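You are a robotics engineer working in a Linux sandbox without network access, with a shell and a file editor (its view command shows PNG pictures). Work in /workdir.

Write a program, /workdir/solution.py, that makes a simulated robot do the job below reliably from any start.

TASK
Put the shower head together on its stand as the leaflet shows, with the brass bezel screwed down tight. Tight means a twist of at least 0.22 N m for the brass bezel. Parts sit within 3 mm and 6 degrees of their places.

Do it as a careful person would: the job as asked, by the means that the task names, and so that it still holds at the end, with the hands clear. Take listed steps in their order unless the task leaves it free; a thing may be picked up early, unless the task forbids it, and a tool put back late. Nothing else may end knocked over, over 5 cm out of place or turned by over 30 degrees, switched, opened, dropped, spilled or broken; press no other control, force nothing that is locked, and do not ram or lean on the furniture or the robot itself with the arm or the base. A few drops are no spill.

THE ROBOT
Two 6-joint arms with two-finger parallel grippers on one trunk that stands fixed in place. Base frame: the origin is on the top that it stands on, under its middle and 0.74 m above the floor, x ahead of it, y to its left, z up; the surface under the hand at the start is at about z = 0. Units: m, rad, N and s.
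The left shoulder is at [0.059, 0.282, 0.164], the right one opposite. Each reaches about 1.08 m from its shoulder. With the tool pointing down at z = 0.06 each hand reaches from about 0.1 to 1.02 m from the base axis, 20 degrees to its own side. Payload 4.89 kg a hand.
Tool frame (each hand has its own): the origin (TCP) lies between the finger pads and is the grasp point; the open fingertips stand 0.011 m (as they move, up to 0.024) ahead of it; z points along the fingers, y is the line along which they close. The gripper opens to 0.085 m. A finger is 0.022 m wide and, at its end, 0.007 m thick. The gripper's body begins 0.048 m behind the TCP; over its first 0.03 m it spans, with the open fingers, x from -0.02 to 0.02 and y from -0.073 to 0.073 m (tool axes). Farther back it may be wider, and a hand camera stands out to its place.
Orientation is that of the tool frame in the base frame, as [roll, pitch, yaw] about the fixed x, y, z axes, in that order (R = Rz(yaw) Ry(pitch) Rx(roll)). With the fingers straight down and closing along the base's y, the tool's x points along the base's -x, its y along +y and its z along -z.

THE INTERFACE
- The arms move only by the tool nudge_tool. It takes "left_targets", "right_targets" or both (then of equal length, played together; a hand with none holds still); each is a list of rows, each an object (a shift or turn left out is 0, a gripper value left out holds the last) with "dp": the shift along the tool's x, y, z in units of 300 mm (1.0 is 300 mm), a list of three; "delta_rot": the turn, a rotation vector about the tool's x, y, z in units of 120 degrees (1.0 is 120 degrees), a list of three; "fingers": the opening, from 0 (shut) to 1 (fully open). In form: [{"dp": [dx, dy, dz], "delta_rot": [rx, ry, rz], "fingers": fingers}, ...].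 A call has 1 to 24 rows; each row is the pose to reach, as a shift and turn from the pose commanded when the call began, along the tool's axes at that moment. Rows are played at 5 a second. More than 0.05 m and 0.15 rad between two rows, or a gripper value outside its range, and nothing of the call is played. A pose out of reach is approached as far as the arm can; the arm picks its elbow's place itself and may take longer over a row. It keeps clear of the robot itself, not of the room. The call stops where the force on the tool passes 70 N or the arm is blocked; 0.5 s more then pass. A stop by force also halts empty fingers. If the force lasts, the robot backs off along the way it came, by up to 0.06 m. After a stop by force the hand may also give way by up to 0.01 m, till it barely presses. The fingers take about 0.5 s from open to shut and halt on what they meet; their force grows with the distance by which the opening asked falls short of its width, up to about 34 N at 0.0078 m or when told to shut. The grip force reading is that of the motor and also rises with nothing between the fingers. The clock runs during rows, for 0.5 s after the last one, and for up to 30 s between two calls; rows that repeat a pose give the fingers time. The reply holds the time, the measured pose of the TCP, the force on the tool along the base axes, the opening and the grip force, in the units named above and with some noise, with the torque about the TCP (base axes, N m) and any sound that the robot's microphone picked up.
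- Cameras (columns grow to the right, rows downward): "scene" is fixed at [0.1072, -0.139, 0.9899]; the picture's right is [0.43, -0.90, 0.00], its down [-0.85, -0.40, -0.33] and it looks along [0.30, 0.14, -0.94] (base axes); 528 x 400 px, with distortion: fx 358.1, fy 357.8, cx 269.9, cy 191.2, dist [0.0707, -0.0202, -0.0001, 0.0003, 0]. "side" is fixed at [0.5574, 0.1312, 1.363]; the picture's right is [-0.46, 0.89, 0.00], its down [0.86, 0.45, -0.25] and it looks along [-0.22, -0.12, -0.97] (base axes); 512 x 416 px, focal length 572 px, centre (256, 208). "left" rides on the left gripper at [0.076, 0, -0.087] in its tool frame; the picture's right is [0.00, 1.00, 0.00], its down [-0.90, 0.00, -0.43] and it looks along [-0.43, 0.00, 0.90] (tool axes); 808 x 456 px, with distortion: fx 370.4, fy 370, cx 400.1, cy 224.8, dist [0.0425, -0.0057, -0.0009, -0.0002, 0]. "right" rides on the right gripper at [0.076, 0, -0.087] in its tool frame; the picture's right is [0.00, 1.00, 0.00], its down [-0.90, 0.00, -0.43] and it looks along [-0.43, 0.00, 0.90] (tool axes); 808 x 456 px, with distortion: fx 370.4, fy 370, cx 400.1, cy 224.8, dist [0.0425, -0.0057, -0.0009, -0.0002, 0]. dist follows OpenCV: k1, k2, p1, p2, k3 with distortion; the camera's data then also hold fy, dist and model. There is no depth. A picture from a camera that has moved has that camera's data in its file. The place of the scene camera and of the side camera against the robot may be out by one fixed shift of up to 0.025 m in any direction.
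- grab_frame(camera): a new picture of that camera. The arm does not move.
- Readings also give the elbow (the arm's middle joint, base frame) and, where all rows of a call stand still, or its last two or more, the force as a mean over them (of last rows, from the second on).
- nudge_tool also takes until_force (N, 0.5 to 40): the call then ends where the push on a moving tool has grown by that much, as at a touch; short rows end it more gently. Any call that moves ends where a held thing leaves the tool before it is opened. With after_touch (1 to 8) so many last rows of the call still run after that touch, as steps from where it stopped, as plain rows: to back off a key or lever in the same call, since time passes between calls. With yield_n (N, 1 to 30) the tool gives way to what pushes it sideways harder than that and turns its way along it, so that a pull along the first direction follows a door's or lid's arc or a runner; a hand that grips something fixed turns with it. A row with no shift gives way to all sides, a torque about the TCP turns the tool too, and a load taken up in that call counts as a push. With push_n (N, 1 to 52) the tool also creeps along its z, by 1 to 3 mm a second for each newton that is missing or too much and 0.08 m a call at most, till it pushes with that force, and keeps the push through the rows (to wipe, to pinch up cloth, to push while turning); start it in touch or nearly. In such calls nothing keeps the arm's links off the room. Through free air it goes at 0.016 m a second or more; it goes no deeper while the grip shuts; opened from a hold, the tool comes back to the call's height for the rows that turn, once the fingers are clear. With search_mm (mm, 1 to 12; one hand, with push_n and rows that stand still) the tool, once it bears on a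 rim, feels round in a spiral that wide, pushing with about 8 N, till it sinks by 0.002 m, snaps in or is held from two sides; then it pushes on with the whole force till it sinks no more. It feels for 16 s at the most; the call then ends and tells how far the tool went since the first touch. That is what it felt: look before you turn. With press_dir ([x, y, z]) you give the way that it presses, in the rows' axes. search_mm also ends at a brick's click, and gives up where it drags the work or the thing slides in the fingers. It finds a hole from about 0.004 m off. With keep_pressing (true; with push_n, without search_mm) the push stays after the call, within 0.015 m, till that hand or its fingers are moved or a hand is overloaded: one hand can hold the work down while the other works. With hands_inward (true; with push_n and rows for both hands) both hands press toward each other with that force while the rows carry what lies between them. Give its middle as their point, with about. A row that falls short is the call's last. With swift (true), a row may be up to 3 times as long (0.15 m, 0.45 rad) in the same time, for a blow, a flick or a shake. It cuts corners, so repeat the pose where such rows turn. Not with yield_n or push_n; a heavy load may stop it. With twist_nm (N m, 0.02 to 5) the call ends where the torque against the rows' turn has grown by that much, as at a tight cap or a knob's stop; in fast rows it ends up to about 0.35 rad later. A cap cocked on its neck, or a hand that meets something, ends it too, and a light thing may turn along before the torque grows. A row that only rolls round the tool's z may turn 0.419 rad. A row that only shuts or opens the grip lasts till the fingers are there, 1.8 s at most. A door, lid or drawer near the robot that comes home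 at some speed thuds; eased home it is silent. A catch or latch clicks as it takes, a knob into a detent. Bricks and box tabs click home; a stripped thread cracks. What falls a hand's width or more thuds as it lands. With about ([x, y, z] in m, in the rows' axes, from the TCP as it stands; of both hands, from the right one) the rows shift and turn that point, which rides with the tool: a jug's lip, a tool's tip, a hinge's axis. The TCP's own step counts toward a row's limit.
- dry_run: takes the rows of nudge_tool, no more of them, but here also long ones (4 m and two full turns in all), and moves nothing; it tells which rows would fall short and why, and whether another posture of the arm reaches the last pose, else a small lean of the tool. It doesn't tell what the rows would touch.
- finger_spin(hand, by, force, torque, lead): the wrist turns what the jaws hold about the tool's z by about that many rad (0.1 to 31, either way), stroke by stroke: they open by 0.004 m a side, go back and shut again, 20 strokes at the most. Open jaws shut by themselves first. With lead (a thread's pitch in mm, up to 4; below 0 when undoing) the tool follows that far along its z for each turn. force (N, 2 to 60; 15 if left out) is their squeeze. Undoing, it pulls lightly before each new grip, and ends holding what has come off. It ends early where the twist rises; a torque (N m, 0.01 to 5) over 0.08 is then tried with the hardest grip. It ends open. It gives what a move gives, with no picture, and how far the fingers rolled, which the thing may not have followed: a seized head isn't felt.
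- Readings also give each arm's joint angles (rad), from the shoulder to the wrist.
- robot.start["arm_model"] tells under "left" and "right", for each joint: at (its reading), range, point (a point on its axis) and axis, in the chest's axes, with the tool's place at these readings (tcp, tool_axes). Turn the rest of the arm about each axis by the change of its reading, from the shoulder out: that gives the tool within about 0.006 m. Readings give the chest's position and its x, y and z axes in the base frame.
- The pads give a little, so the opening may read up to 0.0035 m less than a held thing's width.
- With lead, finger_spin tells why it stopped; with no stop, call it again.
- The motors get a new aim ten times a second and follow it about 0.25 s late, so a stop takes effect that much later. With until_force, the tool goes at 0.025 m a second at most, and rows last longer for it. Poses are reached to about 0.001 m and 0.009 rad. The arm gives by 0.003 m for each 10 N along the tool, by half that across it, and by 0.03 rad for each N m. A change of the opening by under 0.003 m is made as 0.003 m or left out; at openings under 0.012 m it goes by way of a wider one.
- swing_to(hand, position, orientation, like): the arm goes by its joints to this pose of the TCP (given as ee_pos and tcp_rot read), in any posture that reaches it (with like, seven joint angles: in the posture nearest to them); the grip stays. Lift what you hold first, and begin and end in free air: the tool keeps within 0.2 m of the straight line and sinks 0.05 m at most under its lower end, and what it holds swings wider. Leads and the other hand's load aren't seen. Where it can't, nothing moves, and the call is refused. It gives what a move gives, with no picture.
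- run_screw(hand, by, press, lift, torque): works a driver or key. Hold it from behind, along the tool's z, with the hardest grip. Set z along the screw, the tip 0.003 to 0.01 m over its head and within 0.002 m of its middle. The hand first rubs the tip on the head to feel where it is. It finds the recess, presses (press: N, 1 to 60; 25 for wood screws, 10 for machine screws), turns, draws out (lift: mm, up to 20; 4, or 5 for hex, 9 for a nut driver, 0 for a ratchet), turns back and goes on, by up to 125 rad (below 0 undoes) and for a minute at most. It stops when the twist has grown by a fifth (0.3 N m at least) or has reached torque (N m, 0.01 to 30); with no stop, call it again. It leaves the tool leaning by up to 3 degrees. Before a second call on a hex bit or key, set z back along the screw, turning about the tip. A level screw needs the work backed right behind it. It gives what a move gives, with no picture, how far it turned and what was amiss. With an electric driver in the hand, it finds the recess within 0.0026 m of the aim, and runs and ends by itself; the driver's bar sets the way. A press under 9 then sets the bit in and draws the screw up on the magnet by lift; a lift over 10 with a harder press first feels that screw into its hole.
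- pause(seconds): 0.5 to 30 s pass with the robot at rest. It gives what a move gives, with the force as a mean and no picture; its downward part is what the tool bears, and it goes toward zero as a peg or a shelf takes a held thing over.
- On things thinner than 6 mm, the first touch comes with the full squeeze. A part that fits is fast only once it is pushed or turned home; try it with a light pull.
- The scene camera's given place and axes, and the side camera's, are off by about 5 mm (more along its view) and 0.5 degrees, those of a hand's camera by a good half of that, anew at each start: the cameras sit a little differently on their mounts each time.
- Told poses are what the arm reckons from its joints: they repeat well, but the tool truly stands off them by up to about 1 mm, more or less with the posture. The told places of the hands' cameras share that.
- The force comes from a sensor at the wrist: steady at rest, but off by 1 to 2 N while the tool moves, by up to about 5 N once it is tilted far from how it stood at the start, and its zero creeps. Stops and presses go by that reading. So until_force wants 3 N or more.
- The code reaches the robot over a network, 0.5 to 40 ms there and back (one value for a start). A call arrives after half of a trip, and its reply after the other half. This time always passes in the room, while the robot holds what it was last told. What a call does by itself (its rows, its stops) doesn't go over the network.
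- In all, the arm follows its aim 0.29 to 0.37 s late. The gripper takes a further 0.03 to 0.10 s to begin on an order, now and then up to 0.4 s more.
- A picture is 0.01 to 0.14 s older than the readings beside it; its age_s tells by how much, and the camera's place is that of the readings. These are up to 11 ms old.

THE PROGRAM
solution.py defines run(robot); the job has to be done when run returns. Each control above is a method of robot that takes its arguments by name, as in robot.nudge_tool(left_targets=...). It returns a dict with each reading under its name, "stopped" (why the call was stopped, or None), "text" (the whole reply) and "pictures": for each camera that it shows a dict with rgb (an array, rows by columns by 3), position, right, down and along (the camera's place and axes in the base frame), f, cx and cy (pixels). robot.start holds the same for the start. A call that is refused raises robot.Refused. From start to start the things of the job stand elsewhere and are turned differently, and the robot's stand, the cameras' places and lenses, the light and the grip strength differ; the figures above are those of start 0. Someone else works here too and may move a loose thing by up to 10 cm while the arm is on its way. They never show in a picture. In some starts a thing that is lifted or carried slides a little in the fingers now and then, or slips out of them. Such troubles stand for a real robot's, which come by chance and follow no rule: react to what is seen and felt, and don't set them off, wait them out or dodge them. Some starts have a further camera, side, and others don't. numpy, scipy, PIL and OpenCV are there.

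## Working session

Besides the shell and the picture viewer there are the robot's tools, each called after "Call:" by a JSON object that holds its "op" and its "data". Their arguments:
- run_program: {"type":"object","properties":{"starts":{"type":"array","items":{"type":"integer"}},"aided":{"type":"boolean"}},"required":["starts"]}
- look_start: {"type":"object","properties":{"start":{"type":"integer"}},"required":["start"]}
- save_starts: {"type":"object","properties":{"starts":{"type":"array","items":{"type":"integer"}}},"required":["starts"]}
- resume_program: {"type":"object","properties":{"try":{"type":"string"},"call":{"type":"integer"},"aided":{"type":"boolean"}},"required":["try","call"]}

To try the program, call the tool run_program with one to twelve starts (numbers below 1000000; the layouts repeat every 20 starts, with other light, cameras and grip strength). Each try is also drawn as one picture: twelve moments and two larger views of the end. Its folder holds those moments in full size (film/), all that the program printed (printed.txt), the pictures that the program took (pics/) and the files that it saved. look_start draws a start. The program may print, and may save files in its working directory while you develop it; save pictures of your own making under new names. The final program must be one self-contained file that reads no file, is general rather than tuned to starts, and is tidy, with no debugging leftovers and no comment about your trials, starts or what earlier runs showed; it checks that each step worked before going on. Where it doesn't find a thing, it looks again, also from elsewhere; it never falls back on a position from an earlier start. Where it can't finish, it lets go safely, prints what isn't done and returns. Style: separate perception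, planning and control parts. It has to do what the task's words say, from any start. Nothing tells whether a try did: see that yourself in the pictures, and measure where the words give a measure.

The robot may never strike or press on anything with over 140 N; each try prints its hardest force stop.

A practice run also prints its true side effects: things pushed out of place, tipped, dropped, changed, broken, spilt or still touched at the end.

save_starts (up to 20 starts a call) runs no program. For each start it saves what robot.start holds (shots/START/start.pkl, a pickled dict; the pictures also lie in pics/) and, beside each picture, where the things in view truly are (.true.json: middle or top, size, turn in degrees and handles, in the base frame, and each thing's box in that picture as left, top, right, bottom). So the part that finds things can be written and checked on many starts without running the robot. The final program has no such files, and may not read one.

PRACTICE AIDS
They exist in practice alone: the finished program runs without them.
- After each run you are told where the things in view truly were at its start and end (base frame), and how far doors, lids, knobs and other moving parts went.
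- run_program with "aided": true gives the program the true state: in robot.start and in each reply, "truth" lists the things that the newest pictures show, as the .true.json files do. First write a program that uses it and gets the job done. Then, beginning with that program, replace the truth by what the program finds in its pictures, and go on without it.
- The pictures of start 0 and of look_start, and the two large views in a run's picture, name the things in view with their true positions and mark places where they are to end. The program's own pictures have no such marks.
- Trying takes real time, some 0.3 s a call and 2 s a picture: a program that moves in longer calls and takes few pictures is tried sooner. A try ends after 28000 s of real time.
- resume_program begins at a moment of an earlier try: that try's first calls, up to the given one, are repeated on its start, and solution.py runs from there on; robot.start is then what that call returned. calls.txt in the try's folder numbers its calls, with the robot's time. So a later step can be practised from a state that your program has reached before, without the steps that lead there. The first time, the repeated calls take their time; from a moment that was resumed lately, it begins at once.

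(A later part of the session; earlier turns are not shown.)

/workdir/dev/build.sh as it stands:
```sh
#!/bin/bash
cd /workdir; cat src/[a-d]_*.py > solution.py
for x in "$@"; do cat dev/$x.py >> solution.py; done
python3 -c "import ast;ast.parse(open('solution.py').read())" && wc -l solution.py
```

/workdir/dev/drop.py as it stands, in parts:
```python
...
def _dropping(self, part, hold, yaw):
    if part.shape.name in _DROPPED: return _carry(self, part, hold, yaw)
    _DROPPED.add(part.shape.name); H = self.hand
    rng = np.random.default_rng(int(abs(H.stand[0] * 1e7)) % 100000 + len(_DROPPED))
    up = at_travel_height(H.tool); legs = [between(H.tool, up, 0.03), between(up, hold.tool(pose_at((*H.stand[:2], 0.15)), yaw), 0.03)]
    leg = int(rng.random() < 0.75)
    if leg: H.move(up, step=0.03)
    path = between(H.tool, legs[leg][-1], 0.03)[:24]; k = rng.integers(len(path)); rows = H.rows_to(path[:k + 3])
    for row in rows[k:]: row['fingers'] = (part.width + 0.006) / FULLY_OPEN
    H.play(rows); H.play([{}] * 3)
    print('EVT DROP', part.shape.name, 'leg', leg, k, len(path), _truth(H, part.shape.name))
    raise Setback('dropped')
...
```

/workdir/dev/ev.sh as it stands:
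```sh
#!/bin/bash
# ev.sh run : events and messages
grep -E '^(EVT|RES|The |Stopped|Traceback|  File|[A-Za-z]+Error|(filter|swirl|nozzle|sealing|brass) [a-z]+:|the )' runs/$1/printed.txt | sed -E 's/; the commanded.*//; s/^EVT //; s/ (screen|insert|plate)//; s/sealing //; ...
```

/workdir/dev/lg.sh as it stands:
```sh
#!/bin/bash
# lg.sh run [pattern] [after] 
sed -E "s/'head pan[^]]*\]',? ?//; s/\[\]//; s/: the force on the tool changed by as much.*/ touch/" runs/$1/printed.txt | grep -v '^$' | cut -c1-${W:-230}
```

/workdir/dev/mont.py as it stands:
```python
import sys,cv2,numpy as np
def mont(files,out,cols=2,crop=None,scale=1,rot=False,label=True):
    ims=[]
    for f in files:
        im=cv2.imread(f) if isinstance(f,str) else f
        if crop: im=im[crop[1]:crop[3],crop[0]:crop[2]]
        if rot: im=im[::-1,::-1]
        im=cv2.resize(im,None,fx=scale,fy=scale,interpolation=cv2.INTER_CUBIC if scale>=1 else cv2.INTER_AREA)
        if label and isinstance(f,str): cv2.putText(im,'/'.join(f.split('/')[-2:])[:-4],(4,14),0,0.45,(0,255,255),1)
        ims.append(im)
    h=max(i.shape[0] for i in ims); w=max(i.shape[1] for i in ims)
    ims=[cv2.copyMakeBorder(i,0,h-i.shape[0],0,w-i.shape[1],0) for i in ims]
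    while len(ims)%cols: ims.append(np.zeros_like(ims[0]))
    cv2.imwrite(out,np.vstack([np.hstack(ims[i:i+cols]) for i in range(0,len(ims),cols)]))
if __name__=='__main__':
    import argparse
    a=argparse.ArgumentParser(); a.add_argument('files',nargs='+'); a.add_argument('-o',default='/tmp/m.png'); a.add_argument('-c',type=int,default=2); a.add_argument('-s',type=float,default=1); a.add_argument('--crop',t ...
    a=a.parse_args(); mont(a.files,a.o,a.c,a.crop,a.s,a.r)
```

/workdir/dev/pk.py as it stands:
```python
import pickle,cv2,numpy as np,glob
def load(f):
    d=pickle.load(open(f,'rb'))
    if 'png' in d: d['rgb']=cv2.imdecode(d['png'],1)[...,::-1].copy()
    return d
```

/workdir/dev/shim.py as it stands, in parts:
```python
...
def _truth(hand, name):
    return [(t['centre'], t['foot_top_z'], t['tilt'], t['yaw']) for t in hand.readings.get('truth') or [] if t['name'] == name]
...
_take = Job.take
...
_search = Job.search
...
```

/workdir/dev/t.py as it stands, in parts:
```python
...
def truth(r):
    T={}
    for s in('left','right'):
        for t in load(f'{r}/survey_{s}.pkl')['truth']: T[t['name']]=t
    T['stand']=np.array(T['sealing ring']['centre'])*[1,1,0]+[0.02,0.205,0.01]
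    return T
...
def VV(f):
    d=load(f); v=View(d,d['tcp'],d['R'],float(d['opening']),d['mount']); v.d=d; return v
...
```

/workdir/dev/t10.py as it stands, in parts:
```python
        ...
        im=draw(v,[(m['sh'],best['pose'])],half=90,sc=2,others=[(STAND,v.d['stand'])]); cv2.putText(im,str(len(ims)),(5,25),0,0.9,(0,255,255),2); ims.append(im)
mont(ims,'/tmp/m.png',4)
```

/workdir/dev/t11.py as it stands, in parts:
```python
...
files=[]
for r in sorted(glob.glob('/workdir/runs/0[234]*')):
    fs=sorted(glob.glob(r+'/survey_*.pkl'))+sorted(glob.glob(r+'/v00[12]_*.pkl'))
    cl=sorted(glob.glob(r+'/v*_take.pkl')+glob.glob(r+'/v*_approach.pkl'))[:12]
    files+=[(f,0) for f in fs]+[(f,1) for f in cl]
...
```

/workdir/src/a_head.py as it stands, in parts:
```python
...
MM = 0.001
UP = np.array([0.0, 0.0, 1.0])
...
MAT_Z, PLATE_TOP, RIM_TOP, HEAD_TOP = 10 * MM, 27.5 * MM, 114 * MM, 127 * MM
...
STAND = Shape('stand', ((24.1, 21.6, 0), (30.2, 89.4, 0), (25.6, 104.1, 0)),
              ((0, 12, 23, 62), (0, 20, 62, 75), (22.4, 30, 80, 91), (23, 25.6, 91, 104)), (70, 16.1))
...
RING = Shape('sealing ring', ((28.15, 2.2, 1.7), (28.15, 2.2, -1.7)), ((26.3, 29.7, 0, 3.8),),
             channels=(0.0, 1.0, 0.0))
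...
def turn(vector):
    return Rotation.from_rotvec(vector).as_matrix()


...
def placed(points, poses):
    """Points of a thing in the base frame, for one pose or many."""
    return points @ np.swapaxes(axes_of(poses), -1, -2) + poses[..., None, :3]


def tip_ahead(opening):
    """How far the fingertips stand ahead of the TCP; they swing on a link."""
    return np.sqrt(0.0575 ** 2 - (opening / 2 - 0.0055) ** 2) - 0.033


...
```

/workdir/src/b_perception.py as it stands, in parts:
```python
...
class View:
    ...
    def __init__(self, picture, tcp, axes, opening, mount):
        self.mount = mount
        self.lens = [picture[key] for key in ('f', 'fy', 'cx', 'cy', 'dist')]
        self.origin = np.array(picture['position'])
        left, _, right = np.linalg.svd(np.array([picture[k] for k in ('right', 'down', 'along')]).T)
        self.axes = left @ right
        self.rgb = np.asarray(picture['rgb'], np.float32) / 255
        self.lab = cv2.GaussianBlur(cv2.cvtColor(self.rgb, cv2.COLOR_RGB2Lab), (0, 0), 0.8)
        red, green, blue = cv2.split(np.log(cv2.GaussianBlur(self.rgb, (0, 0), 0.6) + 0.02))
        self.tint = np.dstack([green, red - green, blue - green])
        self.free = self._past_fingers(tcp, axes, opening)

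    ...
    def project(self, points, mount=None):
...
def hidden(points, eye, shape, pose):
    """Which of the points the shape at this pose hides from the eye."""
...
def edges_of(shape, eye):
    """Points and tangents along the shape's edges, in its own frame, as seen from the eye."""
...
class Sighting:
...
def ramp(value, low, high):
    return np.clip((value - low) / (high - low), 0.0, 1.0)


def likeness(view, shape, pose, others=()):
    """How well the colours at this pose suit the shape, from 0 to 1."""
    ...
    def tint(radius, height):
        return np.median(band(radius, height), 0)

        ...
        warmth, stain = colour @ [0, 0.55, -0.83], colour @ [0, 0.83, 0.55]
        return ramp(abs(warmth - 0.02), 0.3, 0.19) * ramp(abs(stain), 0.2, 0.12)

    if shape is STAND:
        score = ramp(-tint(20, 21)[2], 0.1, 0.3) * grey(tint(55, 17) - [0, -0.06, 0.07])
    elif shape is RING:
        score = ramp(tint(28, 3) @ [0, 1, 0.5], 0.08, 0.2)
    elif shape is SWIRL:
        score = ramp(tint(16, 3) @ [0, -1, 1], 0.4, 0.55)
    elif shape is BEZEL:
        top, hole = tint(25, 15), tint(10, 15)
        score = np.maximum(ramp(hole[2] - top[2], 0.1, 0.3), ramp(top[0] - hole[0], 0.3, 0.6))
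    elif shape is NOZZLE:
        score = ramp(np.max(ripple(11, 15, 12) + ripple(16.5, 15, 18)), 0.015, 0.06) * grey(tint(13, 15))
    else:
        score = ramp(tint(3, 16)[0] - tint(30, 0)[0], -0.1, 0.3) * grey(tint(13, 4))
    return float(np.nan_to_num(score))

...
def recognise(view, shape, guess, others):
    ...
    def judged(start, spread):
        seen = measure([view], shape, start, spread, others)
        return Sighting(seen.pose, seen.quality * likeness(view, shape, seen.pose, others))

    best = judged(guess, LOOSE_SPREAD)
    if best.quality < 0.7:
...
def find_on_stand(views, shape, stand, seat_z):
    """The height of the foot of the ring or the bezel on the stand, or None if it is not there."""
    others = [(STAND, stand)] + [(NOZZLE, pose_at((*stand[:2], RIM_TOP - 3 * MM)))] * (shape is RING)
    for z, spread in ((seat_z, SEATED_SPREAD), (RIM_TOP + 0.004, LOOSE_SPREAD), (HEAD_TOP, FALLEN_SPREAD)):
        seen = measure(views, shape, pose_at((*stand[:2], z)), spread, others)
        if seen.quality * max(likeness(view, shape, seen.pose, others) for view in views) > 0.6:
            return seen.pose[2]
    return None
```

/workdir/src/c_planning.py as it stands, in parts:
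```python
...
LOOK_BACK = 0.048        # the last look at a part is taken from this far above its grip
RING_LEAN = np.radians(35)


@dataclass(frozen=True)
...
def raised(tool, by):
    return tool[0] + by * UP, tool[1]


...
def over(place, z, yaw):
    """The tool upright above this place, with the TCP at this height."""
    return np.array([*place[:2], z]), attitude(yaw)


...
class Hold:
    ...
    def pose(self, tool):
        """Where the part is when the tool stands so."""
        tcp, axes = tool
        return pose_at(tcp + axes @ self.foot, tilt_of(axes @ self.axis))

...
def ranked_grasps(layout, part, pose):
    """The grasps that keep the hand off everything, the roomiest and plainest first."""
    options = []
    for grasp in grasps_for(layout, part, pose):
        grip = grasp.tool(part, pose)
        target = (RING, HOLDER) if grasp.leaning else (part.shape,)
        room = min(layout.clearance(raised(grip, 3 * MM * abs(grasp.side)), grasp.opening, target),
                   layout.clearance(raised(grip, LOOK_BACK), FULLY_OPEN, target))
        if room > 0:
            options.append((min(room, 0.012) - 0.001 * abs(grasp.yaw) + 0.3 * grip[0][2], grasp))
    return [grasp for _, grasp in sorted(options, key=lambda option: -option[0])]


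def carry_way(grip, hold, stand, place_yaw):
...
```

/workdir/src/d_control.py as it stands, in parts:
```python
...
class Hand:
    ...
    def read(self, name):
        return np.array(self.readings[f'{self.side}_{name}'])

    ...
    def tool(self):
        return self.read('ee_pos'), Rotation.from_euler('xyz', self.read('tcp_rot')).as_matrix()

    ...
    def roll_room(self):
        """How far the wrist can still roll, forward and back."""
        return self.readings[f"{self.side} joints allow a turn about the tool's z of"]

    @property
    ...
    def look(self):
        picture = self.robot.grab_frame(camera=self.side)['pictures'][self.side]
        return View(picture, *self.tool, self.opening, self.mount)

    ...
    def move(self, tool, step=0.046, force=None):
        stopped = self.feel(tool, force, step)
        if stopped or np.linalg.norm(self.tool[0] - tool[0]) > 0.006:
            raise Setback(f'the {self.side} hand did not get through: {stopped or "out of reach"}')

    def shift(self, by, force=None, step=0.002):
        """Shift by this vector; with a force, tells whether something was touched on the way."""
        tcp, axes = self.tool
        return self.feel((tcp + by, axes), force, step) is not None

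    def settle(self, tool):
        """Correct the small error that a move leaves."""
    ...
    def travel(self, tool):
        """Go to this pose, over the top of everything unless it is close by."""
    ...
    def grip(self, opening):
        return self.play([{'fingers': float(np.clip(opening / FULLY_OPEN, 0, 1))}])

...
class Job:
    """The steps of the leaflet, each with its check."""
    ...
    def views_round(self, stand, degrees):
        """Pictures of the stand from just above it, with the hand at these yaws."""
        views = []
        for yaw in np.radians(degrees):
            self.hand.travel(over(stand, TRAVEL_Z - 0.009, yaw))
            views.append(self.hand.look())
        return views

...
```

```bash
cd /workdir; dev/lg.sh 044_start176 | sed -n 436,470p; grep -n "" runs/044_start176/calls.txt | tail -22 | cut -c1-260
```

```text
    594.3 r feel<move<travel n=16  p=[337.3  14.7 170.6] yaw=-60 F=[ 0.1 -0.1  0.4] Tz=0.01 w=85.2 
  look v089_views_round right t=594 real=769
  measure find_on_stand brass bezel q=0.63 [0.3368 0.0146 0.0947] tilt [-0.4 -2.3] vs guess [ -0.1  -0.3 -17.3] truth [([0.436, -0.011, 0.018], [0.01, 0.025], 0)]
EVT stand brass bezel 94.7 [([0.436, -0.011, 0.018], [0.01, 0.025], 0, -45.0)]
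    595.9 r feel<move<travel n=1  p=[336.   14.6 140.6] yaw=-60 F=[-0.6  0.1  0.5] Tz=0.03 w=85.2 
    597.8 r feel<move<screw_down n=6 {'until_force': 6} p=[337.5  15.4 119.1] yaw=-60 F=[-0.7  0.2  0. ] Tz=0.02 w=85.2 
    598.9 r grip<regrip_bezel<screw_down n=1  p=[337.4  15.4 119.1] yaw=-60 F=[-0.5 -0.1  0.4] Tz=0.03 w=69.2 
    602.0 r roll<regrip_bezel<screw_down n=12  p=[337.3  15.5 118.8] yaw=-162 F=[-0.1  0.3 -0.2] Tz=0.02 w=69.2 
    602.9 r feel<move<settle n=1  p=[337.3  15.5 127.3] yaw=-162 F=[-0.5  0.6 -0.2] Tz=0.01 w=69.2 
    603.8 r feel<move<settle n=1  p=[336.3  14.5 129.8] yaw=-162 F=[ 0.2  0.5 -0.9] Tz=0.00 w=69.2 
    604.7 r feel<move<settle n=1  p=[337.1  14.6 130.3] yaw=-161 F=[-0.6  0.8  0.1] Tz=-0.02 w=69.2 
    605.8 r grip<regrip_bezel<screw_down n=1  p=[337.4  14.6 130.2] yaw=-162 F=[-0.8  0.7 -0.1] Tz=-0.01 w=55.2 
brass bezel: the fingers do not hold it
    606.9 r grip<let_go<fit n=1  p=[337.4  14.6 130.2] yaw=-162 F=[-0.7  0.7 -0.1] Tz=-0.01 w=63.2 
    608.0 r feel<move<rise n=2  p=[336.9  14.6 180.3] yaw=-162 F=[ 0.3  0.4 -0.4] Tz=-0.02 w=63.2 
    609.1 r grip<let_go<fit n=1  p=[336.9  14.6 180.4] yaw=-162 F=[ 0.6  0.5 -0.4] Tz=-0.01 w=85.2 
    610.0 r grip<height_on_stand<fit n=1  p=[336.9  14.6 180.4] yaw=-162 F=[ 0.4  0.3 -0.3] Tz=0.00 w=85.2 
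    611.4 r feel<move<travel n=24  p=[336.7  15.8 178.9] yaw=-142 F=[-0.2  0.  -0.3] Tz=0.02 w=85.2 ['right hand out of reach, approached as far as the arm can: row 3 (row 3: joint 6 at its end (1 is at the shoul']
    612.2 r feel<move<travel n=24  p=[335.4  16.8 179. ] yaw=-142 F=[ 0.1 -0.4 -0.7] Tz=0.01 w=85.2 ['right hand out of reach, approached as far as the arm can: row 1 (row 1: joint 6 at its end (1 is at the shoul']
    613.2 r feel<move<travel n=24  p=[335.4  16.8 179. ] yaw=-142 F=[ 0.  -0.1 -0.7] Tz=0.01 w=85.2 ['right hand out of reach, approached as far as the arm can: row 1 (row 1: joint 6 at its end (1 is at the shoul']
    614.1 r feel<move<travel n=24  p=[334.4  18.  178.8] yaw=-141 F=[-0.4 -0.1 -0.7] Tz=0.02 w=85.2 ['right hand out of reach, approached as far as the arm can: row 1 (row 1: joint 6 at its end (1 is at the shoul']
    615.0 r feel<move<travel n=24  p=[333.4  18.6 179. ] yaw=-141 F=[-0.4 -0.4 -0.7] Tz=0.02 w=85.2 ['right hand out of reach, approached as far as the arm can: row 1 (row 1: joint 6 at its end (1 is at the shoul']
    615.9 r feel<move<travel n=24  p=[333.1  19.6 179. ] yaw=-141 F=[ 0.4  0.4 -0.1] Tz=0.01 w=85.2 ['right hand out of reach, approached as far as the arm can: row 1 (row 1: joint 6 at its end (1 is at the shoul']
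brass bezel: the right hand did not get through: out of reach
    616.8 r grip<height_on_stand<fit n=1  p=[333.1  19.6 178.9] yaw=-141 F=[ 0.2  0.2 -0.2] Tz=0.02 w=85.2 
    617.7 r feel<move<travel n=24  p=[332.3  19.8 178.7] yaw=-141 F=[-0.5  0.5 -0.1] Tz=0.00 w=85.2 ['right hand out of reach, approached as far as the arm can: row 1 (row 1: joint 6 at its end (1 is at the shoul']
    618.6 r feel<move<travel n=24  p=[332.  21. 179.] yaw=-141 F=[-0.2  0.7  0.5] Tz=0.00 w=85.2 ['right hand out of reach, approached as far as the arm can: row 1 (row 1: joint 6 at its end (1 is at the shoul']
    619.5 r feel<move<travel n=24  p=[330.8  21.6 178.9] yaw=-141 F=[0.4 0.1 0. ] Tz=0.00 w=85.2 ['right hand out of reach, approached as far as the arm can: row 1 (row 1: joint 6 at its end (1 is at the shoul']
    620.4 r feel<move<travel n=24  p=[330.8  21.6 178.9] yaw=-140 F=[-0.1  0.1  1. ] Tz=0.02 w=85.2 ['right hand out of reach, approached as far as the arm can: row 1 (row 1: joint 6 at its end (1 is at the shoul']
    621.3 r feel<move<travel n=24  p=[330.   22.8 178.8] yaw=-140 F=[ 0.  -0.6  0.2] Tz=0.00 w=85.2 ['right hand out of reach, approached as far as the arm can: row 1 (row 1: joint 6 at its end (1 is at the shoul']
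    622.2 r feel<move<travel n=24  p=[328.6  23.8 179.5] yaw=-140 F=[-0.4  0.1  0.5] Tz=-0.01 w=85.2 ['right hand out of reach, approached as far as the arm can: row 1 (row 1: joint 6 at its end (1 is at the shoul']
brass bezel: the right hand did not get through: out of reach
    623.1 r grip<height_on_stand<fit n=1  p=[328.7  23.7 179.8] yaw=-140 F=[-0.2  0.1  0.4] Tz=0.01 w=85.2 
    624.0 r feel<move<travel n=24  p=[328.7  23.7 179.7] yaw=-140 F=[-0.3 -0.1  0.4] Tz=0.02 w=85.2 ['right hand out of reach, approached as far as the arm can: row 1 (row 1: joint 6 at its end (1 is at the shoul']
    625.0 r feel<move<travel n=24  p=[327.8  24.5 179.5] yaw=-140 F=[ 0.  -0.1 -0.6] Tz=0.02 w=85.2 ['right hand out of reach, approached as far as the arm can: row 1 (row 1: joint 6 at its end (1 is at the shoul']
426:426 623.1 s nudge_tool
427:427 624.0 s nudge_tool
428:428 625.0 s nudge_tool
429:429 625.9 s nudge_tool
430:430 626.8 s nudge_tool
431:431 627.7 s nudge_tool
432:432 628.6 s nudge_tool
433:433 629.5 s nudge_tool
434:434 630.4 s nudge_tool
435:435 631.3 s nudge_tool
436:436 632.2 s nudge_tool
437:437 633.1 s nudge_tool
438:438 634.0 s nudge_tool
439:439 634.9 s nudge_tool
440:440 635.9 s nudge_tool
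441:441 636.8 s nudge_tool
442:442 637.7 s nudge_tool
443:443 638.6 s nudge_tool
444:444 639.5 s nudge_tool
445:445 640.4 s nudge_tool
446:446 641.3 s nudge_tool
447:447 642.2 s nudge_tool
```

```bash
cd /workdir; python3 - <<'E'
import re
def sub(f,a,b):
    s=open(f).read(); assert s.count(a)==1,(f,a,s.count(a)); open(f,'w').write(s.replace(a,b))
P='src/b_perception.py'; C='src/c_planning.py'; D='src/d_control.py'
sub(P,"""        score = ramp(tint(16, 3) @ [0, -1, 1], 0.4, 0.55)
""","""        _, red, blue = tint(16, 3)
        score = ramp(blue, 0.17, 0.28) * ramp(blue - red, 0.25, 0.45)
""")
sub(P,"seen.quality * likeness(view, shape, seen.pose, others))\n\n    best = judged","seen.quality * (0.6 + 0.4 * likeness(view, shape, seen.pose, others)))\n\n    best = judged")
sub(P,"""        if seen.quality * max(likeness(view, shape, seen.pose, others) for view in views) > 0.6:
""","""        suits = max(likeness(view, shape, seen.pose, others) for view in views)
        if seen.quality * suits > 0.6 and seen.pose[2] > RIM_TOP - 0.015:
""")
sub(C,"""        if room > 0:
            options.append((min(room, 0.012) - 0.001 * abs(grasp.yaw) + 0.3 * grip[0][2], grasp))
""","""        if room > 0:
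            eye = grip[0] + LOOK_BACK * UP + grip[1] @ CAMERA_PLACE
            unseen = hidden(outline, eye, STAND, layout.stand).mean()
            options.append((min(room, 0.012) - 0.001 * abs(grasp.yaw) + 0.3 * grip[0][2] - 0.03 * unseen, grasp))
""")
sub(C,'''the roomiest and plainest first."""
    options = []
''','''the roomiest and plainest with a clear view first."""
    options, outline = [], placed(edges_of(part.shape, UP)[0], pose)
''')
sub(C,"RING_LEAN = np.radians(35)\n","RING_LEAN = np.radians(35)\nCAMERA_PLACE = np.array([0.076, 0.0, -0.087])     # in the tool frame\n")
sub(D,'''        """How far the wrist can still roll, forward and back."""
        return self.readings[f"{self.side} joints allow a turn about the tool's z of"]
''','''        """How far the wrist can still roll, forward and back, with the yaw short of half a turn."""
        return np.clip(self.readings[f"{self.side} joints allow a turn about the tool's z of"],
                       self.yaw - 3.1, self.yaw + 3.1)
''')
E
grep -h "EVT DROP" runs/04[2-4]*/printed.txt | awk '{print}' | sed -E 's/EVT DROP //' | grep -E "\] (1[0-9][0-9]|[4-9][0-9]) " ; grep -l "" runs/04*/printed.txt | sed 's/_start.*//' | sort | uniq -c
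```

```text
      1 runs/040
      1 runs/041
      1 runs/042
     12 runs/043
      8 runs/044
```

```bash
cd /workdir; cat > dev/t13.py <<'E'
from t import *
# close views of flipped parts
import pickle
best={}
for r in sorted(glob.glob('/workdir/runs/0[234]*')):
    for f in sorted(glob.glob(r+'/v*_approach.pkl')+glob.glob(r+'/v*_take.pkl')+glob.glob(r+'/v*_views_round.pkl')+glob.glob(r+'/v*_search.pkl')):
        try: d=pickle.load(open(f,'rb'))
        except Exception as e: continue
        for t in d.get('truth') or []:
            if t.get('tilt',0)>40 and t['name']!='sealing ring' and t['centre'][2]<0.06:
                c=np.array(t['centre']); o=np.array(d['position']); z=(c-o)@np.array(d['along'])
                u=((c-o)@np.array(d['right']))/z; w=((c-o)@np.array(d['down']))/z
                if z>0 and abs(u)<0.9 and abs(w)<0.5:
                    k=(r[-12:],t['name'],round(c[0],2),round(c[1],2)); dist=np.linalg.norm(c-o)
                    if k not in best or dist<best[k][0]: best[k]=(dist,f,t)
ims=[]
for k,(dist,f,t) in best.items():
    v=VV(f); c=v.project(np.array(t['centre'])); half=int(370*0.045/dist)
    sc=150/half; Mx=np.array([[sc,0,(half-c[0])*sc],[0,sc,(half-c[1])*sc]])
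    im=cv2.warpAffine((v.rgb[...,::-1]*255).astype(np.uint8),Mx,(300,300),flags=cv2.INTER_CUBIC); cv2.putText(im,str(len(ims)),(5,25),0,0.8,(0,255,255),2)
    print(len(ims),f[14:],t['name'],t['tilt'],t['centre'],'%.2f'%dist); ims.append(im)
mont(ims,'/tmp/m.png',5)
E
cd dev && python3 t13.py
```

```text
0 044_start172/v104_approach.pkl brass bezel 159 [0.219, -0.178, 0.027] 0.14
1 044_start174/v071_views_round.pkl nozzle plate 142 [0.417, 0.116, 0.028] 0.26
2 044_start175/v015_approach.pkl filter screen 142 [0.237, 0.167, 0.02] 0.17
3 044_start176/v014_approach.pkl filter screen 180 [0.423, 0.15, 0.019] 0.17
4 044_start176/v089_views_round.pkl nozzle plate 180 [0.322, 0.064, 0.036] 0.22
5 044_start177/v071_approach.pkl brass bezel 180 [0.48, -0.052, 0.018] 0.16
```

View /tmp/m.png

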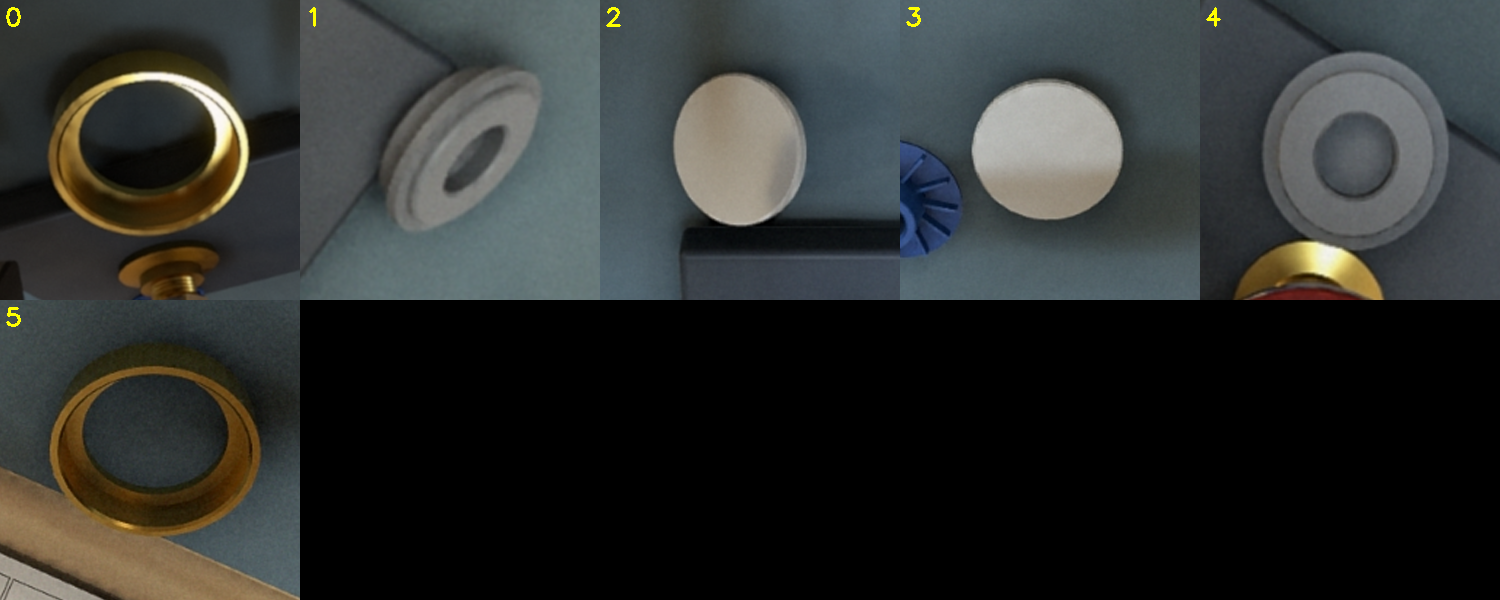

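```bash
cd /workdir; grep -h "EVT DROP" runs/04[0-4]*/printed.txt | sed -E 's/EVT DROP //; s/ (screen|insert|plate)//' | sort | cut -c1-110
```

```text
brass bezel leg 1 0 6 [([0.493, 0.006, 0.018], [0.01, 0.025], 0, 77.0)]
brass bezel leg 1 0 8 [([0.31, -0.298, 0.018], [0.01, 0.025], 0, -16.0)]
brass bezel leg 1 2 6 [([0.349, -0.113, 0.028], [0.007, 0.048], 22, -164.0)]
brass bezel leg 1 2 6 [([0.436, -0.011, 0.018], [0.01, 0.025], 0, -45.0)]
brass bezel leg 1 3 5 [([0.22, -0.179, 0.027], [0.005, 0.049], 159, 49.0)]
brass bezel leg 1 3 6 [([0.48, -0.052, 0.018], [0.01, 0.025], 180, 6.0)]
brass bezel leg 1 3 8 [([0.372, -0.046, 0.018], [0.01, 0.025], 0, 131.0)]
brass bezel leg 1 5 9 [([0.347, -0.024, 0.027], [0.006, 0.048], 20, 74.0)]
filter leg 0 0 5 [([0.157, 0.047, 0.019], [0.01, 0.027], 0, -179.0)]
filter leg 1 0 7 [([0.189, 0.087, 0.019], [0.01, 0.027], 0, 74.0)]
filter leg 1 1 5 [([0.307, 0.194, 0.019], [0.01, 0.027], 0, -5.0)]
filter leg 1 3 4 [([0.237, 0.167, 0.02], [-0.005, 0.045], 142, 86.0)]
filter leg 1 3 8 [([0.281, 0.106, 0.022], [0.008, 0.036], 11, -45.0)]
filter leg 1 7 8 [([0.269, 0.069, 0.019], [0.01, 0.027], 0, 126.0)]
filter leg 1 7 8 [([0.423, 0.15, 0.019], [0.01, 0.027], 180, 27.0)]
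nozzle leg 0 0 5 [([0.38, -0.119, 0.018], [0.01, 0.025], 0, 32.0)]
nozzle leg 0 2 5 [([0.484, 0.072, 0.018], [0.01, 0.025], 0, 177.0)]
nozzle leg 0 4 5 [([0.356, -0.081, 0.018], [0.01, 0.025], 0, 32.0)]
nozzle leg 0 4 5 [([0.473, 0.163, 0.018], [0.01, 0.025], 0, 69.0)]
nozzle leg 1 0 5 [([0.407, -0.02, 0.018], [0.01, 0.025], 0, 147.0)]
nozzle leg 1 3 5 [([0.322, 0.064, 0.036], [0.028, 0.043], 180, 21.0)]
nozzle leg 1 5 7 [([0.417, 0.116, 0.028], [0.002, 0.054], 142, -74.0)]
sealing ring leg 0 3 5 [([0.316, -0.157, 0.019], [0.01, 0.029], 15, -90.0)]
sealing ring leg 1 0 7 [([0.313, -0.229, 0.018], [0.01, 0.026], 12, -94.0)]
sealing ring leg 1 2 7 [([0.315, -0.178, 0.012], [0.01, 0.014], 0, -65.0)]
sealing ring leg 1 3 7 [([0.241, -0.178, 0.022], [0.007, 0.036], 20, -69.0)]
sealing ring leg 1 4 7 [([0.356, -0.585, 0.03], [-0.012, 0.072], 90, -108.0)]
sealing ring leg 1 5 7 [([0.282, -0.087, 0.031], [0.027, 0.036], 5, -89.0)]
swirl leg 0 3 5 [([0.446, 0.189, 0.018], [0.01, 0.026], 0, 5.0)]
swirl leg 1 0 5 [([0.316, 0.099, 0.018], [0.01, 0.026], 0, -139.0)]
swirl leg 1 1 5 [([0.394, 0.077, 0.036], [0.028, 0.044], 0, 133.0)]
swirl leg 1 1 8 [([0.479, -0.07, 0.018], [0.01, 0.026], 0, 59.0)]
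swirl leg 1 2 5 [([0.399, 0.062, 0.036], [0.028, 0.044], 0, -76.0)]
swirl leg 1 5 6 [([0.253, -0.074, 0.122], [0.114, 0.13], 0, 65.0)]
swirl leg 1 5 7 [([0.281, -0.119, 0.036], [0.028, 0.044], 0, -73.0)]
```

```bash
cd /workdir; for r in runs/044_*; do echo $r; dev/ev.sh ${r#runs/} | grep -E "stand ring|lowered ring" ; done; dev/lg.sh 044_start173 | grep -n -E "ring" | cut -c1-200 | tail -32
```

```text
runs/044_start172
stand ring None [([0.31 -0.73 0.03] [-0.009 0.068] 90 -108.0)]
stand ring None [([0.31 -0.73 0.03] [-0.009 0.068] 90 -108.0)]
stand ring None [([0.31 -0.73 0.03] [-0.009 0.068] 90 -108.0)]
stand ring None [([0.31 -0.73 0.03] [-0.009 0.068] 90 -108.0)]
runs/044_start173
stand ring None [([0.241 -0.178 0.022] [0.007 0.036] 20 -69.0)]
lowered ring 128.2
lowered ring 128.2
lowered ring 128.4
stand ring None [([0.248 -0.176 0.022] [0.008 0.035] 21 -82.0)]
lowered ring 128.3
lowered ring 127.6
stand ring 111.3 [([0.235 -0.086 0.113] [0.1 0.126] 17 -83.0)]
stand ring 111.5 [([0.235 -0.086 0.113] [0.1 0.126] 17 -83.0)]
stand ring 111.4 [([0.235 -0.086 0.113] [0.1 0.126] 17 -83.0)]
stand ring 111.4 [([0.235 -0.086 0.113] [0.1 0.126] 17 -83.0)]
runs/044_start174
stand ring None [([0.321 -0.172 0.018] [0.008 0.029] 13 -104.0)]
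lowered ring 115.0
stand ring 102.0 [([0.335 0.065 0.104] [0.102 0.106] 0 -102.0)]
runs/044_start175
stand ring None [([0.271 -0.148 0.02] [0.007 0.033] 16 -93.0)]
lowered ring 126.9
stand ring 110.7 [([0.285 0.065 0.112] [0.101 0.123] 14 -90.0)]
stand ring 110.0 [([0.285 0.065 0.112] [0.1 0.123] 16 -90.0)]
stand ring 101.8 [([0.284 0.065 0.104] [0.102 0.106] 0 -92.0)]
runs/044_start176
stand ring None [([0.313 -0.229 0.018] [0.01 0.026] 12 -94.0)]
lowered ring 115.4
stand ring 102.9 [([0.335 0.015 0.104] [0.102 0.106] 0 -98.0)]
runs/044_start177
stand ring None [([0.315 -0.178 0.012] [0.01 0.014] 0 -65.0)]
lowered ring 126.2
stand ring 102.3 [([0.335 -0.035 0.104] [0.102 0.106] 0 -60.0)]
runs/044_start178
stand ring None [([0.316 -0.157 0.019] [0.01 0.029] 15 -90.0)]
lowered ring 127.0
stand ring 110.9 [([0.336 0.065 0.112] [0.102 0.122] 15 -82.0)]
stand ring 111.1 [([0.336 0.065 0.112] [0.102 0.122] 15 -82.0)]
stand ring 110.8 [([0.336 0.065 0.112] [0.102 0.122] 16 -82.0)]
stand ring 110.2 [([0.336 0.065 0.112] [0.102 0.122] 16 -83.0)]
stand ring 111.4 [([0.336 0.065 0.112] [0.102 0.122] 16 -83.0)]
stand ring 102.0 [([0.335 0.065 0.104] [0.102 0.106] 0 -81.0)]
runs/044_start179
stand ring None [([0.282 -0.087 0.031] [0.027 0.036] 5 -89.0)]
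stand ring None [([0.282 -0.087 0.031] [0.027 0.036] 5 -89.0)]
stand ring None [([0.282 -0.087 0.031] [0.027 0.036] 5 -89.0)]
stand ring None [([0.282 -0.087 0.031] [0.027 0.036] 5 -89.0)]
240:  measure judged sealing ring q=1.00 [ 0.241  -0.1778  0.0196] tilt [20.2 -0. ] vs guess [-1.8  0.4  0.6] truth [([0.241, -0.178, 0.022], [0.007, 0.036], 20)]
245:  measure judged sealing ring q=1.00 [ 0.241  -0.1777  0.0196] tilt [20.1 -0. ] vs guess [-0.   0.1 -0. ] truth [([0.241, -0.178, 0.022], [0.007, 0.036], 20)]
246:EVT take sealing ring right [ 241.  -177.7   19.6] [20. -0.] yaw 0 -1 False [([0.241, -0.178, 0.022], [0.007, 0.036], 20)]
255:  measure carry sealing ring q=0.93 [ 0.2369 -0.0858  0.1482] tilt [-4.3 -3.7] vs guess [ 1.1 -0.1 -1.8] truth [([0.237, -0.085, 0.15], [0.145, 0.155], 5)]
260:EVT lowered sealing ring 128.2
264:  measure carry sealing ring q=0.96 [ 0.2353 -0.0857  0.1505] tilt [-0.5  0.5] vs guess [ 0.  -0.2 -0.2] truth [([0.235, -0.085, 0.152], [0.15, 0.154], 1)]
267:EVT lowered sealing ring 128.2
271:  measure carry sealing ring q=0.96 [ 0.2351 -0.0856  0.1501] tilt [-0.2 -0.3] vs guess [-0.2  0.  -0.1] truth [([0.235, -0.085, 0.152], [0.15, 0.154], 0)]
274:EVT lowered sealing ring 128.4
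282:sealing ring: it does not go down to its seat
291:  measure find_on_stand sealing ring q=0.36 [ 0.2346 -0.0855  0.1004] tilt [-4.8  1. ] vs guess [-0.5  0.3 -1.6] truth [([0.248, -0.176, 0.022], [0.008, 0.035], 21)]
292:  measure find_on_stand sealing ring q=0.22 [ 0.2364 -0.0851  0.1139] tilt [ 2.3 -4.6] vs guess [ 1.3  0.7 -4.1] truth [([0.248, -0.176, 0.022], [0.008, 0.035], 21)]
293:  measure find_on_stand sealing ring q=0.27 [ 0.2348 -0.0861  0.1069] tilt [  3.6 -17.4] vs guess [ -0.3  -0.2 -20.1] truth [([0.248, -0.176, 0.022], [0.008, 0.035], 21)]
294:EVT stand sealing ring None [([0.248, -0.176, 0.022], [0.008, 0.035], 21, -82.0)]
298:EVT found sealing ring [ 249. -178.   19.] [([0.248, -0.176, 0.022], [0.008, 0.035], 21)]
302:  measure judged sealing ring q=0.99 [ 0.248  -0.1764  0.0198] tilt [21.1  0.1] vs guess [-1.   1.7  0.8] truth [([0.248, -0.176, 0.022], [0.008, 0.035], 21)]
307:  measure judged sealing ring q=0.99 [ 0.2482 -0.1764  0.0199] tilt [20.8 -0. ] vs guess [ 0.2 -0.1  0.2] truth [([0.248, -0.176, 0.022], [0.008, 0.035], 21)]
308:EVT take sealing ring right [ 248.2 -176.4   19.9] [21. -0.] yaw 0 -1 False [([0.248, -0.176, 0.022], [0.008, 0.035], 21)]
317:  measure carry sealing ring q=0.93 [ 0.2368 -0.0859  0.1495] tilt [-0.1 -0.6] vs guess [ 0.9 -0.1  0.1] truth [([0.237, -0.085, 0.151], [0.149, 0.153], 0)]
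325:EVT lowered sealing ring 128.3
329:  measure carry sealing ring q=0.93 [ 0.2354 -0.0848  0.15  ] tilt [-0.2 -0.4] vs guess [-0.1  0.2 -0.1] truth [([0.235, -0.084, 0.152], [0.15, 0.154], 1)]
333:EVT lowered sealing ring 127.6
342:  measure find_on_stand sealing ring q=0.96 [ 0.2351 -0.0864  0.1113] tilt [15.4 -4.5] vs guess [-0.  -0.5  9.3] truth [([0.235, -0.086, 0.113], [0.1, 0.126], 17)]
343:EVT stand sealing ring 111.3 [([0.235, -0.086, 0.113], [0.1, 0.126], 17, -83.0)]
367:  measure find_on_stand sealing ring q=0.97 [ 0.235  -0.0862  0.1115] tilt [15.8 -4.5] vs guess [-0.1 -0.4  9.5] truth [([0.235, -0.086, 0.113], [0.1, 0.126], 17)]
368:EVT stand sealing ring 111.5 [([0.235, -0.086, 0.113], [0.1, 0.126], 17, -83.0)]
392:  measure find_on_stand sealing ring q=0.97 [ 0.235  -0.0863  0.1114] tilt [16.3 -4.4] vs guess [-0.1 -0.4  9.4] truth [([0.235, -0.086, 0.113], [0.1, 0.126], 17)]
393:EVT stand sealing ring 111.4 [([0.235, -0.086, 0.113], [0.1, 0.126], 17, -83.0)]
417:  measure find_on_stand sealing ring q=0.97 [ 0.2349 -0.0863  0.1114] tilt [16.2 -4.5] vs guess [-0.2 -0.5  9.4] truth [([0.235, -0.086, 0.113], [0.1, 0.126], 17)]
418:EVT stand sealing ring 111.4 [([0.235, -0.086, 0.113], [0.1, 0.126], 17, -83.0)]
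419:EVT GAVE UP the sealing ring could not be fitted
420:The sealing ring is in its place.
```

```bash
cd /workdir; dev/lg.sh 044_start173 | sed -n 326,345p | cut -c1-170; python3 - <<'E'
import pickle,glob
f=sorted(glob.glob('/workdir/runs/044_start173/v*views_round.pkl'))
for g in f[-14:]:
    d=pickle.load(open(g,'rb')); print(g[-24:],d['side'],list(d['stand'].round(5)),list(d['mount'].round(5))) if g==f[-14] or g==f[-1] else None
E
grep -n grab runs/044_start173/calls.txt | tail -22
```

```text
    389.0 r feel<move<carry n=1  p=[ 234.6 -104.7  179.5] yaw=0 F=[-0.5  0.3 -1.2] Tz=0.03 w=5.4 
    389.8 r feel<move<carry n=1  p=[ 235.  -103.2  172.2] yaw=-0 F=[-0.5 -0.1 -0.3] Tz=0.05 w=5.4 
  look v049_carry right t=390 real=546
  measure carry sealing ring q=0.93 [ 0.2354 -0.0848  0.15  ] tilt [-0.2 -0.4] vs guess [-0.1  0.2 -0.1] truth [([0.235, -0.084, 0.152], [0.15, 0.154], 1)]
    391.2 r feel<move<lower n=2  p=[ 234.4 -103.9  155.7] yaw=-0 F=[-0.4 -0.2 -0.5] Tz=0.02 w=5.4 
    392.1 r feel<move<settle n=1  p=[ 235.1 -104.5  154.8] yaw=0 F=[-0.3  0.1 -1. ] Tz=0.03 w=5.4 
    394.1 r feel<shift<lower n=24 {'until_force': 3} p=[ 234.9 -104.7  149.7] yaw=0 F=[-0.1  0.  -0.2] Tz=0.04 w=5.4 ['stopped in row 8 (right hand) touch
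EVT lowered sealing ring 127.6
    395.0 r feel<shift<release n=1  p=[ 235.  -104.9  150.8] yaw=0 F=[ 0.   0.3 -0.4] Tz=0.03 w=5.4 
    396.1 r grip<release<set_down n=1  p=[ 235.  -104.9  151.8] yaw=0 F=[ 0.2 -0.4  2. ] Tz=0.03 w=11.9 
    397.6 r feel<shift<release n=4  p=[ 234.7 -105.   185.9] yaw=0 F=[-0.2  0.  -0.5] Tz=0.01 w=11.9 
    399.1 r grip<height_on_stand<fit n=1  p=[ 234.7 -105.   185.8] yaw=0 F=[-0.1 -0.1 -0.6] Tz=0.01 w=85.3 
    401.7 r feel<move<travel n=10  p=[235.5 -85.6 170.4] yaw=60 F=[-0.1  0.2  0.3] Tz=0.03 w=85.3 
  look v050_views_round right t=402 real=573
    405.5 r feel<move<travel n=15  p=[235.5 -85.7 171.1] yaw=-60 F=[-0.2  0.4 -0.4] Tz=0.02 w=85.3 
  look v051_views_round right t=406 real=577
  measure find_on_stand sealing ring q=0.96 [ 0.2351 -0.0864  0.1113] tilt [15.4 -4.5] vs guess [-0.  -0.5  9.3] truth [([0.235, -0.086, 0.113], [0.1, 0.126], 17)]
EVT stand sealing ring 111.3 [([0.235, -0.086, 0.113], [0.1, 0.126], 17, -83.0)]
    407.0 r feel<move<travel n=2  p=[234.7 -86.3 180.5] yaw=-45 F=[ 0.2  0.2 -0.4] Tz=0.02 w=85.3 
    407.9 r feel<move<travel n=1  p=[235.  -86.1 150.1] yaw=-45 F=[-0.1  0.2  0.2] Tz=0.03 w=85.3 
173/v052_views_round.pkl right [np.float64(0.23511), np.float64(-0.08585), np.float64(0.00994), np.float64(0.0), np.float64(0.0), np.float64(-0.00774)] [np.float64(-9e-05), np.float64(0.00173), np.float64(0.00486), np.float64(0.00162), np.float64(-0.00233), np.float64(0.00605)]
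173/v076_views_round.pkl right [np.float64(0.23511), np.float64(-0.08585), np.float64(0.00994), np.float64(0.0), np.float64(0.0), np.float64(-0.00774)] [np.float64(-9e-05), np.float64(0.00173), np.float64(0.00486), np.float64(0.00162), np.float64(-0.00233), np.float64(0.00605)]
348:348 470.1 s grab_frame
369:369 498.3 s grab_frame
371:371 502.1 s grab_frame
373:373 505.3 s grab_frame
374:374 505.4 s grab_frame
379:379 510.0 s grab_frame
392:392 526.8 s grab_frame
394:394 530.8 s grab_frame
396:396 535.6 s grab_frame
397:397 535.7 s grab_frame
402:402 540.1 s grab_frame
414:414 555.5 s grab_frame
416:416 559.5 s grab_frame
418:418 563.9 s grab_frame
419:419 564.0 s grab_frame
424:424 568.4 s grab_frame
432:432 579.6 s grab_frame
442:442 589.7 s grab_frame
454:454 604.9 s grab_frame
456:456 608.7 s grab_frame
497:497 677.2 s grab_frame
499:499 680.9 s grab_frame
```

```bash
cd /workdir; grep -E " 40[56]\.[0-9] s" runs/044_start173/calls.txt; for s in 175 178; do dev/lg.sh 044_start$s | grep -E "take sealing|find_on_stand sealing ring q=0.[6-9]|release<set_down" | tail -9 | cut -c1-140; done
cat > dev/x7.py <<'E'

def _run(robot):
    job = Job(robot); hand = job.hand = job.hands['right']
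    hand.stand = np.array([0.23511, -0.08585, 0.00994, 0, 0, -0.00774]); hand.mount = np.array([-9e-05, 0.00173, 0.00486, 0.00162, -0.00233, 0.00605])
    for yaw, w, f in ((90, 0.054, 5), (45, 0.054, 5), (0, 0.054, 5), (-45, 0.054, 5), (90, 0.054, 10)):
        above = over(hand.stand, HEAD_TOP + 0.003 + tip_ahead(w), np.radians(yaw))
        hand.travel(raised(above, 0.01)); hand.grip(w); hand.move(above); hand.settle(above)
        hand.shift(-0.024 * UP, force=f, step=1.0 * MM)
        print('EVT pressed', yaw, w, f, (hand.tool[0][2] - tip_ahead(w)) * 1e3, _truth(hand, RING.name))
        hand.shift(0.03 * UP, step=0.01); hand.look(); print('EVT after', [(t['centre'], t['tilt']) for t in _LAST['truth'] if t['name'] == RING.name])
E
dev/build.sh shim x7
```

```text
301 405.5 s nudge_tool
302 405.5 s grab_frame
    233.8 l grip<release<set_down n=1  p=[284.8  65.1 132.1] yaw=-0 F=[-3.7  0.7  2.2] Tz=0.00 w=26.3 
    355.8 r grip<release<set_down n=1  p=[285.3  64.8 141.4] yaw=0 F=[-0.2  0.   0.4] Tz=0.01 w=49.3 
EVT take sealing ring right [ 266.1 -140.2   18.5] [0. 0.] yaw 15 -1 True [([0.265, -0.14, 0.021], [0.019, 0.023], 0)]
EVT take sealing ring right [ 271.1 -148.6   17.5] [13.  8.] yaw 30 1 False [([0.271, -0.148, 0.02], [0.007, 0.033], 16)]
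    440.6 r grip<release<set_down n=1  p=[270.9  90.4 150. ] yaw=30 F=[ 0.2 -0.2  0.4] Tz=0.01 w=11.9 
  measure find_on_stand sealing ring q=0.97 [0.2856 0.0644 0.1107] tilt [-4.1 13.4] vs guess [-0.4  0.2  8.7] truth [([0.285, 0.065, 0.112],
  measure find_on_stand sealing ring q=0.96 [0.2861 0.064  0.11  ] tilt [-3.3 14.4] vs guess [ 0.1 -0.3  8. ] truth [([0.285, 0.065, 0.112],
  measure find_on_stand sealing ring q=0.92 [0.2853 0.0646 0.1018] tilt [-0.2 -0.8] vs guess [-0.7  0.3 -0.2] truth [([0.284, 0.065, 0.104],
    614.1 r grip<release<set_down n=1  p=[286.8  65.2 137.9] yaw=15 F=[ 0.7 -0.5  0.5] Tz=-0.01 w=65.9 
EVT take sealing ring right [ 316.4 -155.1   16.7] [15.  1.] yaw 0 1 False [([0.316, -0.157, 0.019], [0.01, 0.029], 15)]
    468.8 r grip<release<set_down n=1  p=[334.8  96.4 149.4] yaw=-0 F=[-0.6 -0.3 -0.4] Tz=0.03 w=11.9 
  measure find_on_stand sealing ring q=0.97 [0.3353 0.0655 0.1109] tilt [-2.8 13.6] vs guess [ 0.3 -0.5  8.9] truth [([0.336, 0.065, 0.112],
  measure find_on_stand sealing ring q=0.97 [0.3355 0.0655 0.1111] tilt [-2.7 12.2] vs guess [ 0.6 -0.5  9.1] truth [([0.336, 0.065, 0.112],
  measure find_on_stand sealing ring q=0.97 [0.3355 0.0657 0.1108] tilt [-3.3 13.5] vs guess [ 0.6 -0.3  8.8] truth [([0.336, 0.065, 0.112],
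  measure find_on_stand sealing ring q=0.97 [0.3352 0.0664 0.1102] tilt [-1.8 15. ] vs guess [0.2 0.4 8.2] truth [([0.336, 0.065, 0.112], [0
  measure find_on_stand sealing ring q=0.94 [0.3358 0.0662 0.1114] tilt [-1.8 11.4] vs guess [0.8 0.2 9.4] truth [([0.336, 0.065, 0.112], [0
  measure find_on_stand sealing ring q=0.94 [0.3345 0.0657 0.102 ] tilt [ 1.6 -1.2] vs guess [-0.4 -0.3  0. ] truth [([0.335, 0.065, 0.104],
    702.0 r grip<release<set_down n=1  p=[335.4  65.3 137. ] yaw=-0 F=[-0.2  0.5 -0.5] Tz=0.02 w=66.0 
1234 solution.py
```

Call:
{"op": "resume_program", "data": {"try": "044_start173", "call": 302, "aided": true}}

```text
start 173: the program ran to its end; ended at 466 s after 35 calls; force stops 0; side effects: none; picture: runs/045_start173/film.png
truly, at the start (base frame, m): filter screen middle [0.158, 0.046, 0.019], turned -179.0 degrees; swirl insert middle [0.402, -0.205, 0.018], turned -76.0 degrees; nozzle plate middle [0.356, -0.081, 0.018], turned 27.0 degrees; sealing ring middle [0.215, -0.29, 0.021], turned -90.0 degrees; brass bezel middle [0.31, -0.298, 0.018], turned -19.0 degrees; shower head leaflet middle [0.557, -0.188, 0.133], turned -85.0 degrees; shower head board middle [0.27, -0.085, 0.011], turned -90.0 degrees; shower head shell middle [0.235, -0.085, 0.062], turned -90.0 degrees
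truly, at the end (base frame, m): filter screen middle [0.235, -0.085, 0.105], turned -168.0 degrees; swirl insert middle [0.235, -0.085, 0.108], turned -74.0 degrees; nozzle plate middle [0.235, -0.085, 0.119], turned 33.0 degrees; sealing ring middle [0.235, -0.084, 0.104], turned -85.0 degrees; brass bezel middle [0.31, -0.298, 0.018], turned -19.0 degrees; shower head shell middle [0.235, -0.085, 0.062], turned -90.0 degrees; shower head board middle [0.27, -0.085, 0.011], turned -90.0 degrees; shower head leaflet middle [0.557, -0.188, 0.133], turned -85.0 degrees
```

```bash
cd /workdir; dev/ev.sh 045_start173; dev/lg.sh 045_start173 | grep until_force | cut -c1-150
```

```text
pressed 90 0.054 5 115.37083349610646 [([0.235 -0.086 0.113] [0.1 0.125] 18 -83.0)]
after [([0.234 -0.086 0.112] 18)]
pressed 45 0.054 5 105.67083349610647 [([0.235 -0.084 0.104] [0.102 0.106] 0 -85.0)]
after [([0.235 -0.084 0.104] 0)]
pressed 0 0.054 5 106.07083349610647 [([0.235 -0.084 0.104] [0.102 0.106] 0 -85.0)]
after [([0.235 -0.084 0.104] 0)]
pressed -45 0.054 5 105.97083349610647 [([0.235 -0.084 0.104] [0.102 0.106] 0 -85.0)]
after [([0.235 -0.084 0.104] 0)]
pressed 90 0.054 10 106.07083349610647 [([0.235 -0.084 0.104] [0.102 0.106] 0 -85.0)]
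after [([0.235 -0.084 0.104] 0)]
    416.3 r feel<shift<run n=24 {'until_force': 5} p=[235.  -86.  135.7] yaw=90 F=[0.4 0.  0.9] Tz=0.03 w=54.7 ['stopped in row 19 (right hand) touch
    427.8 r feel<shift<run n=24 {'until_force': 5} p=[235.4 -85.6 126. ] yaw=45 F=[0.1 0.3 0.4] Tz=0.04 w=54.4 
    439.2 r feel<shift<run n=24 {'until_force': 5} p=[235.4 -85.8 126.4] yaw=0 F=[-0.2  0.4  0.6] Tz=0.03 w=54.4 
    451.4 r feel<shift<run n=24 {'until_force': 5} p=[235.7 -85.4 126.3] yaw=-45 F=[-0.4  0.4  0.2] Tz=0.04 w=54.4 
    464.9 r feel<shift<run n=24 {'until_force': 10} p=[235.3 -85.5 126.4] yaw=90 F=[-0.3  0.3  0.5] Tz=0.03 w=54.4 
```

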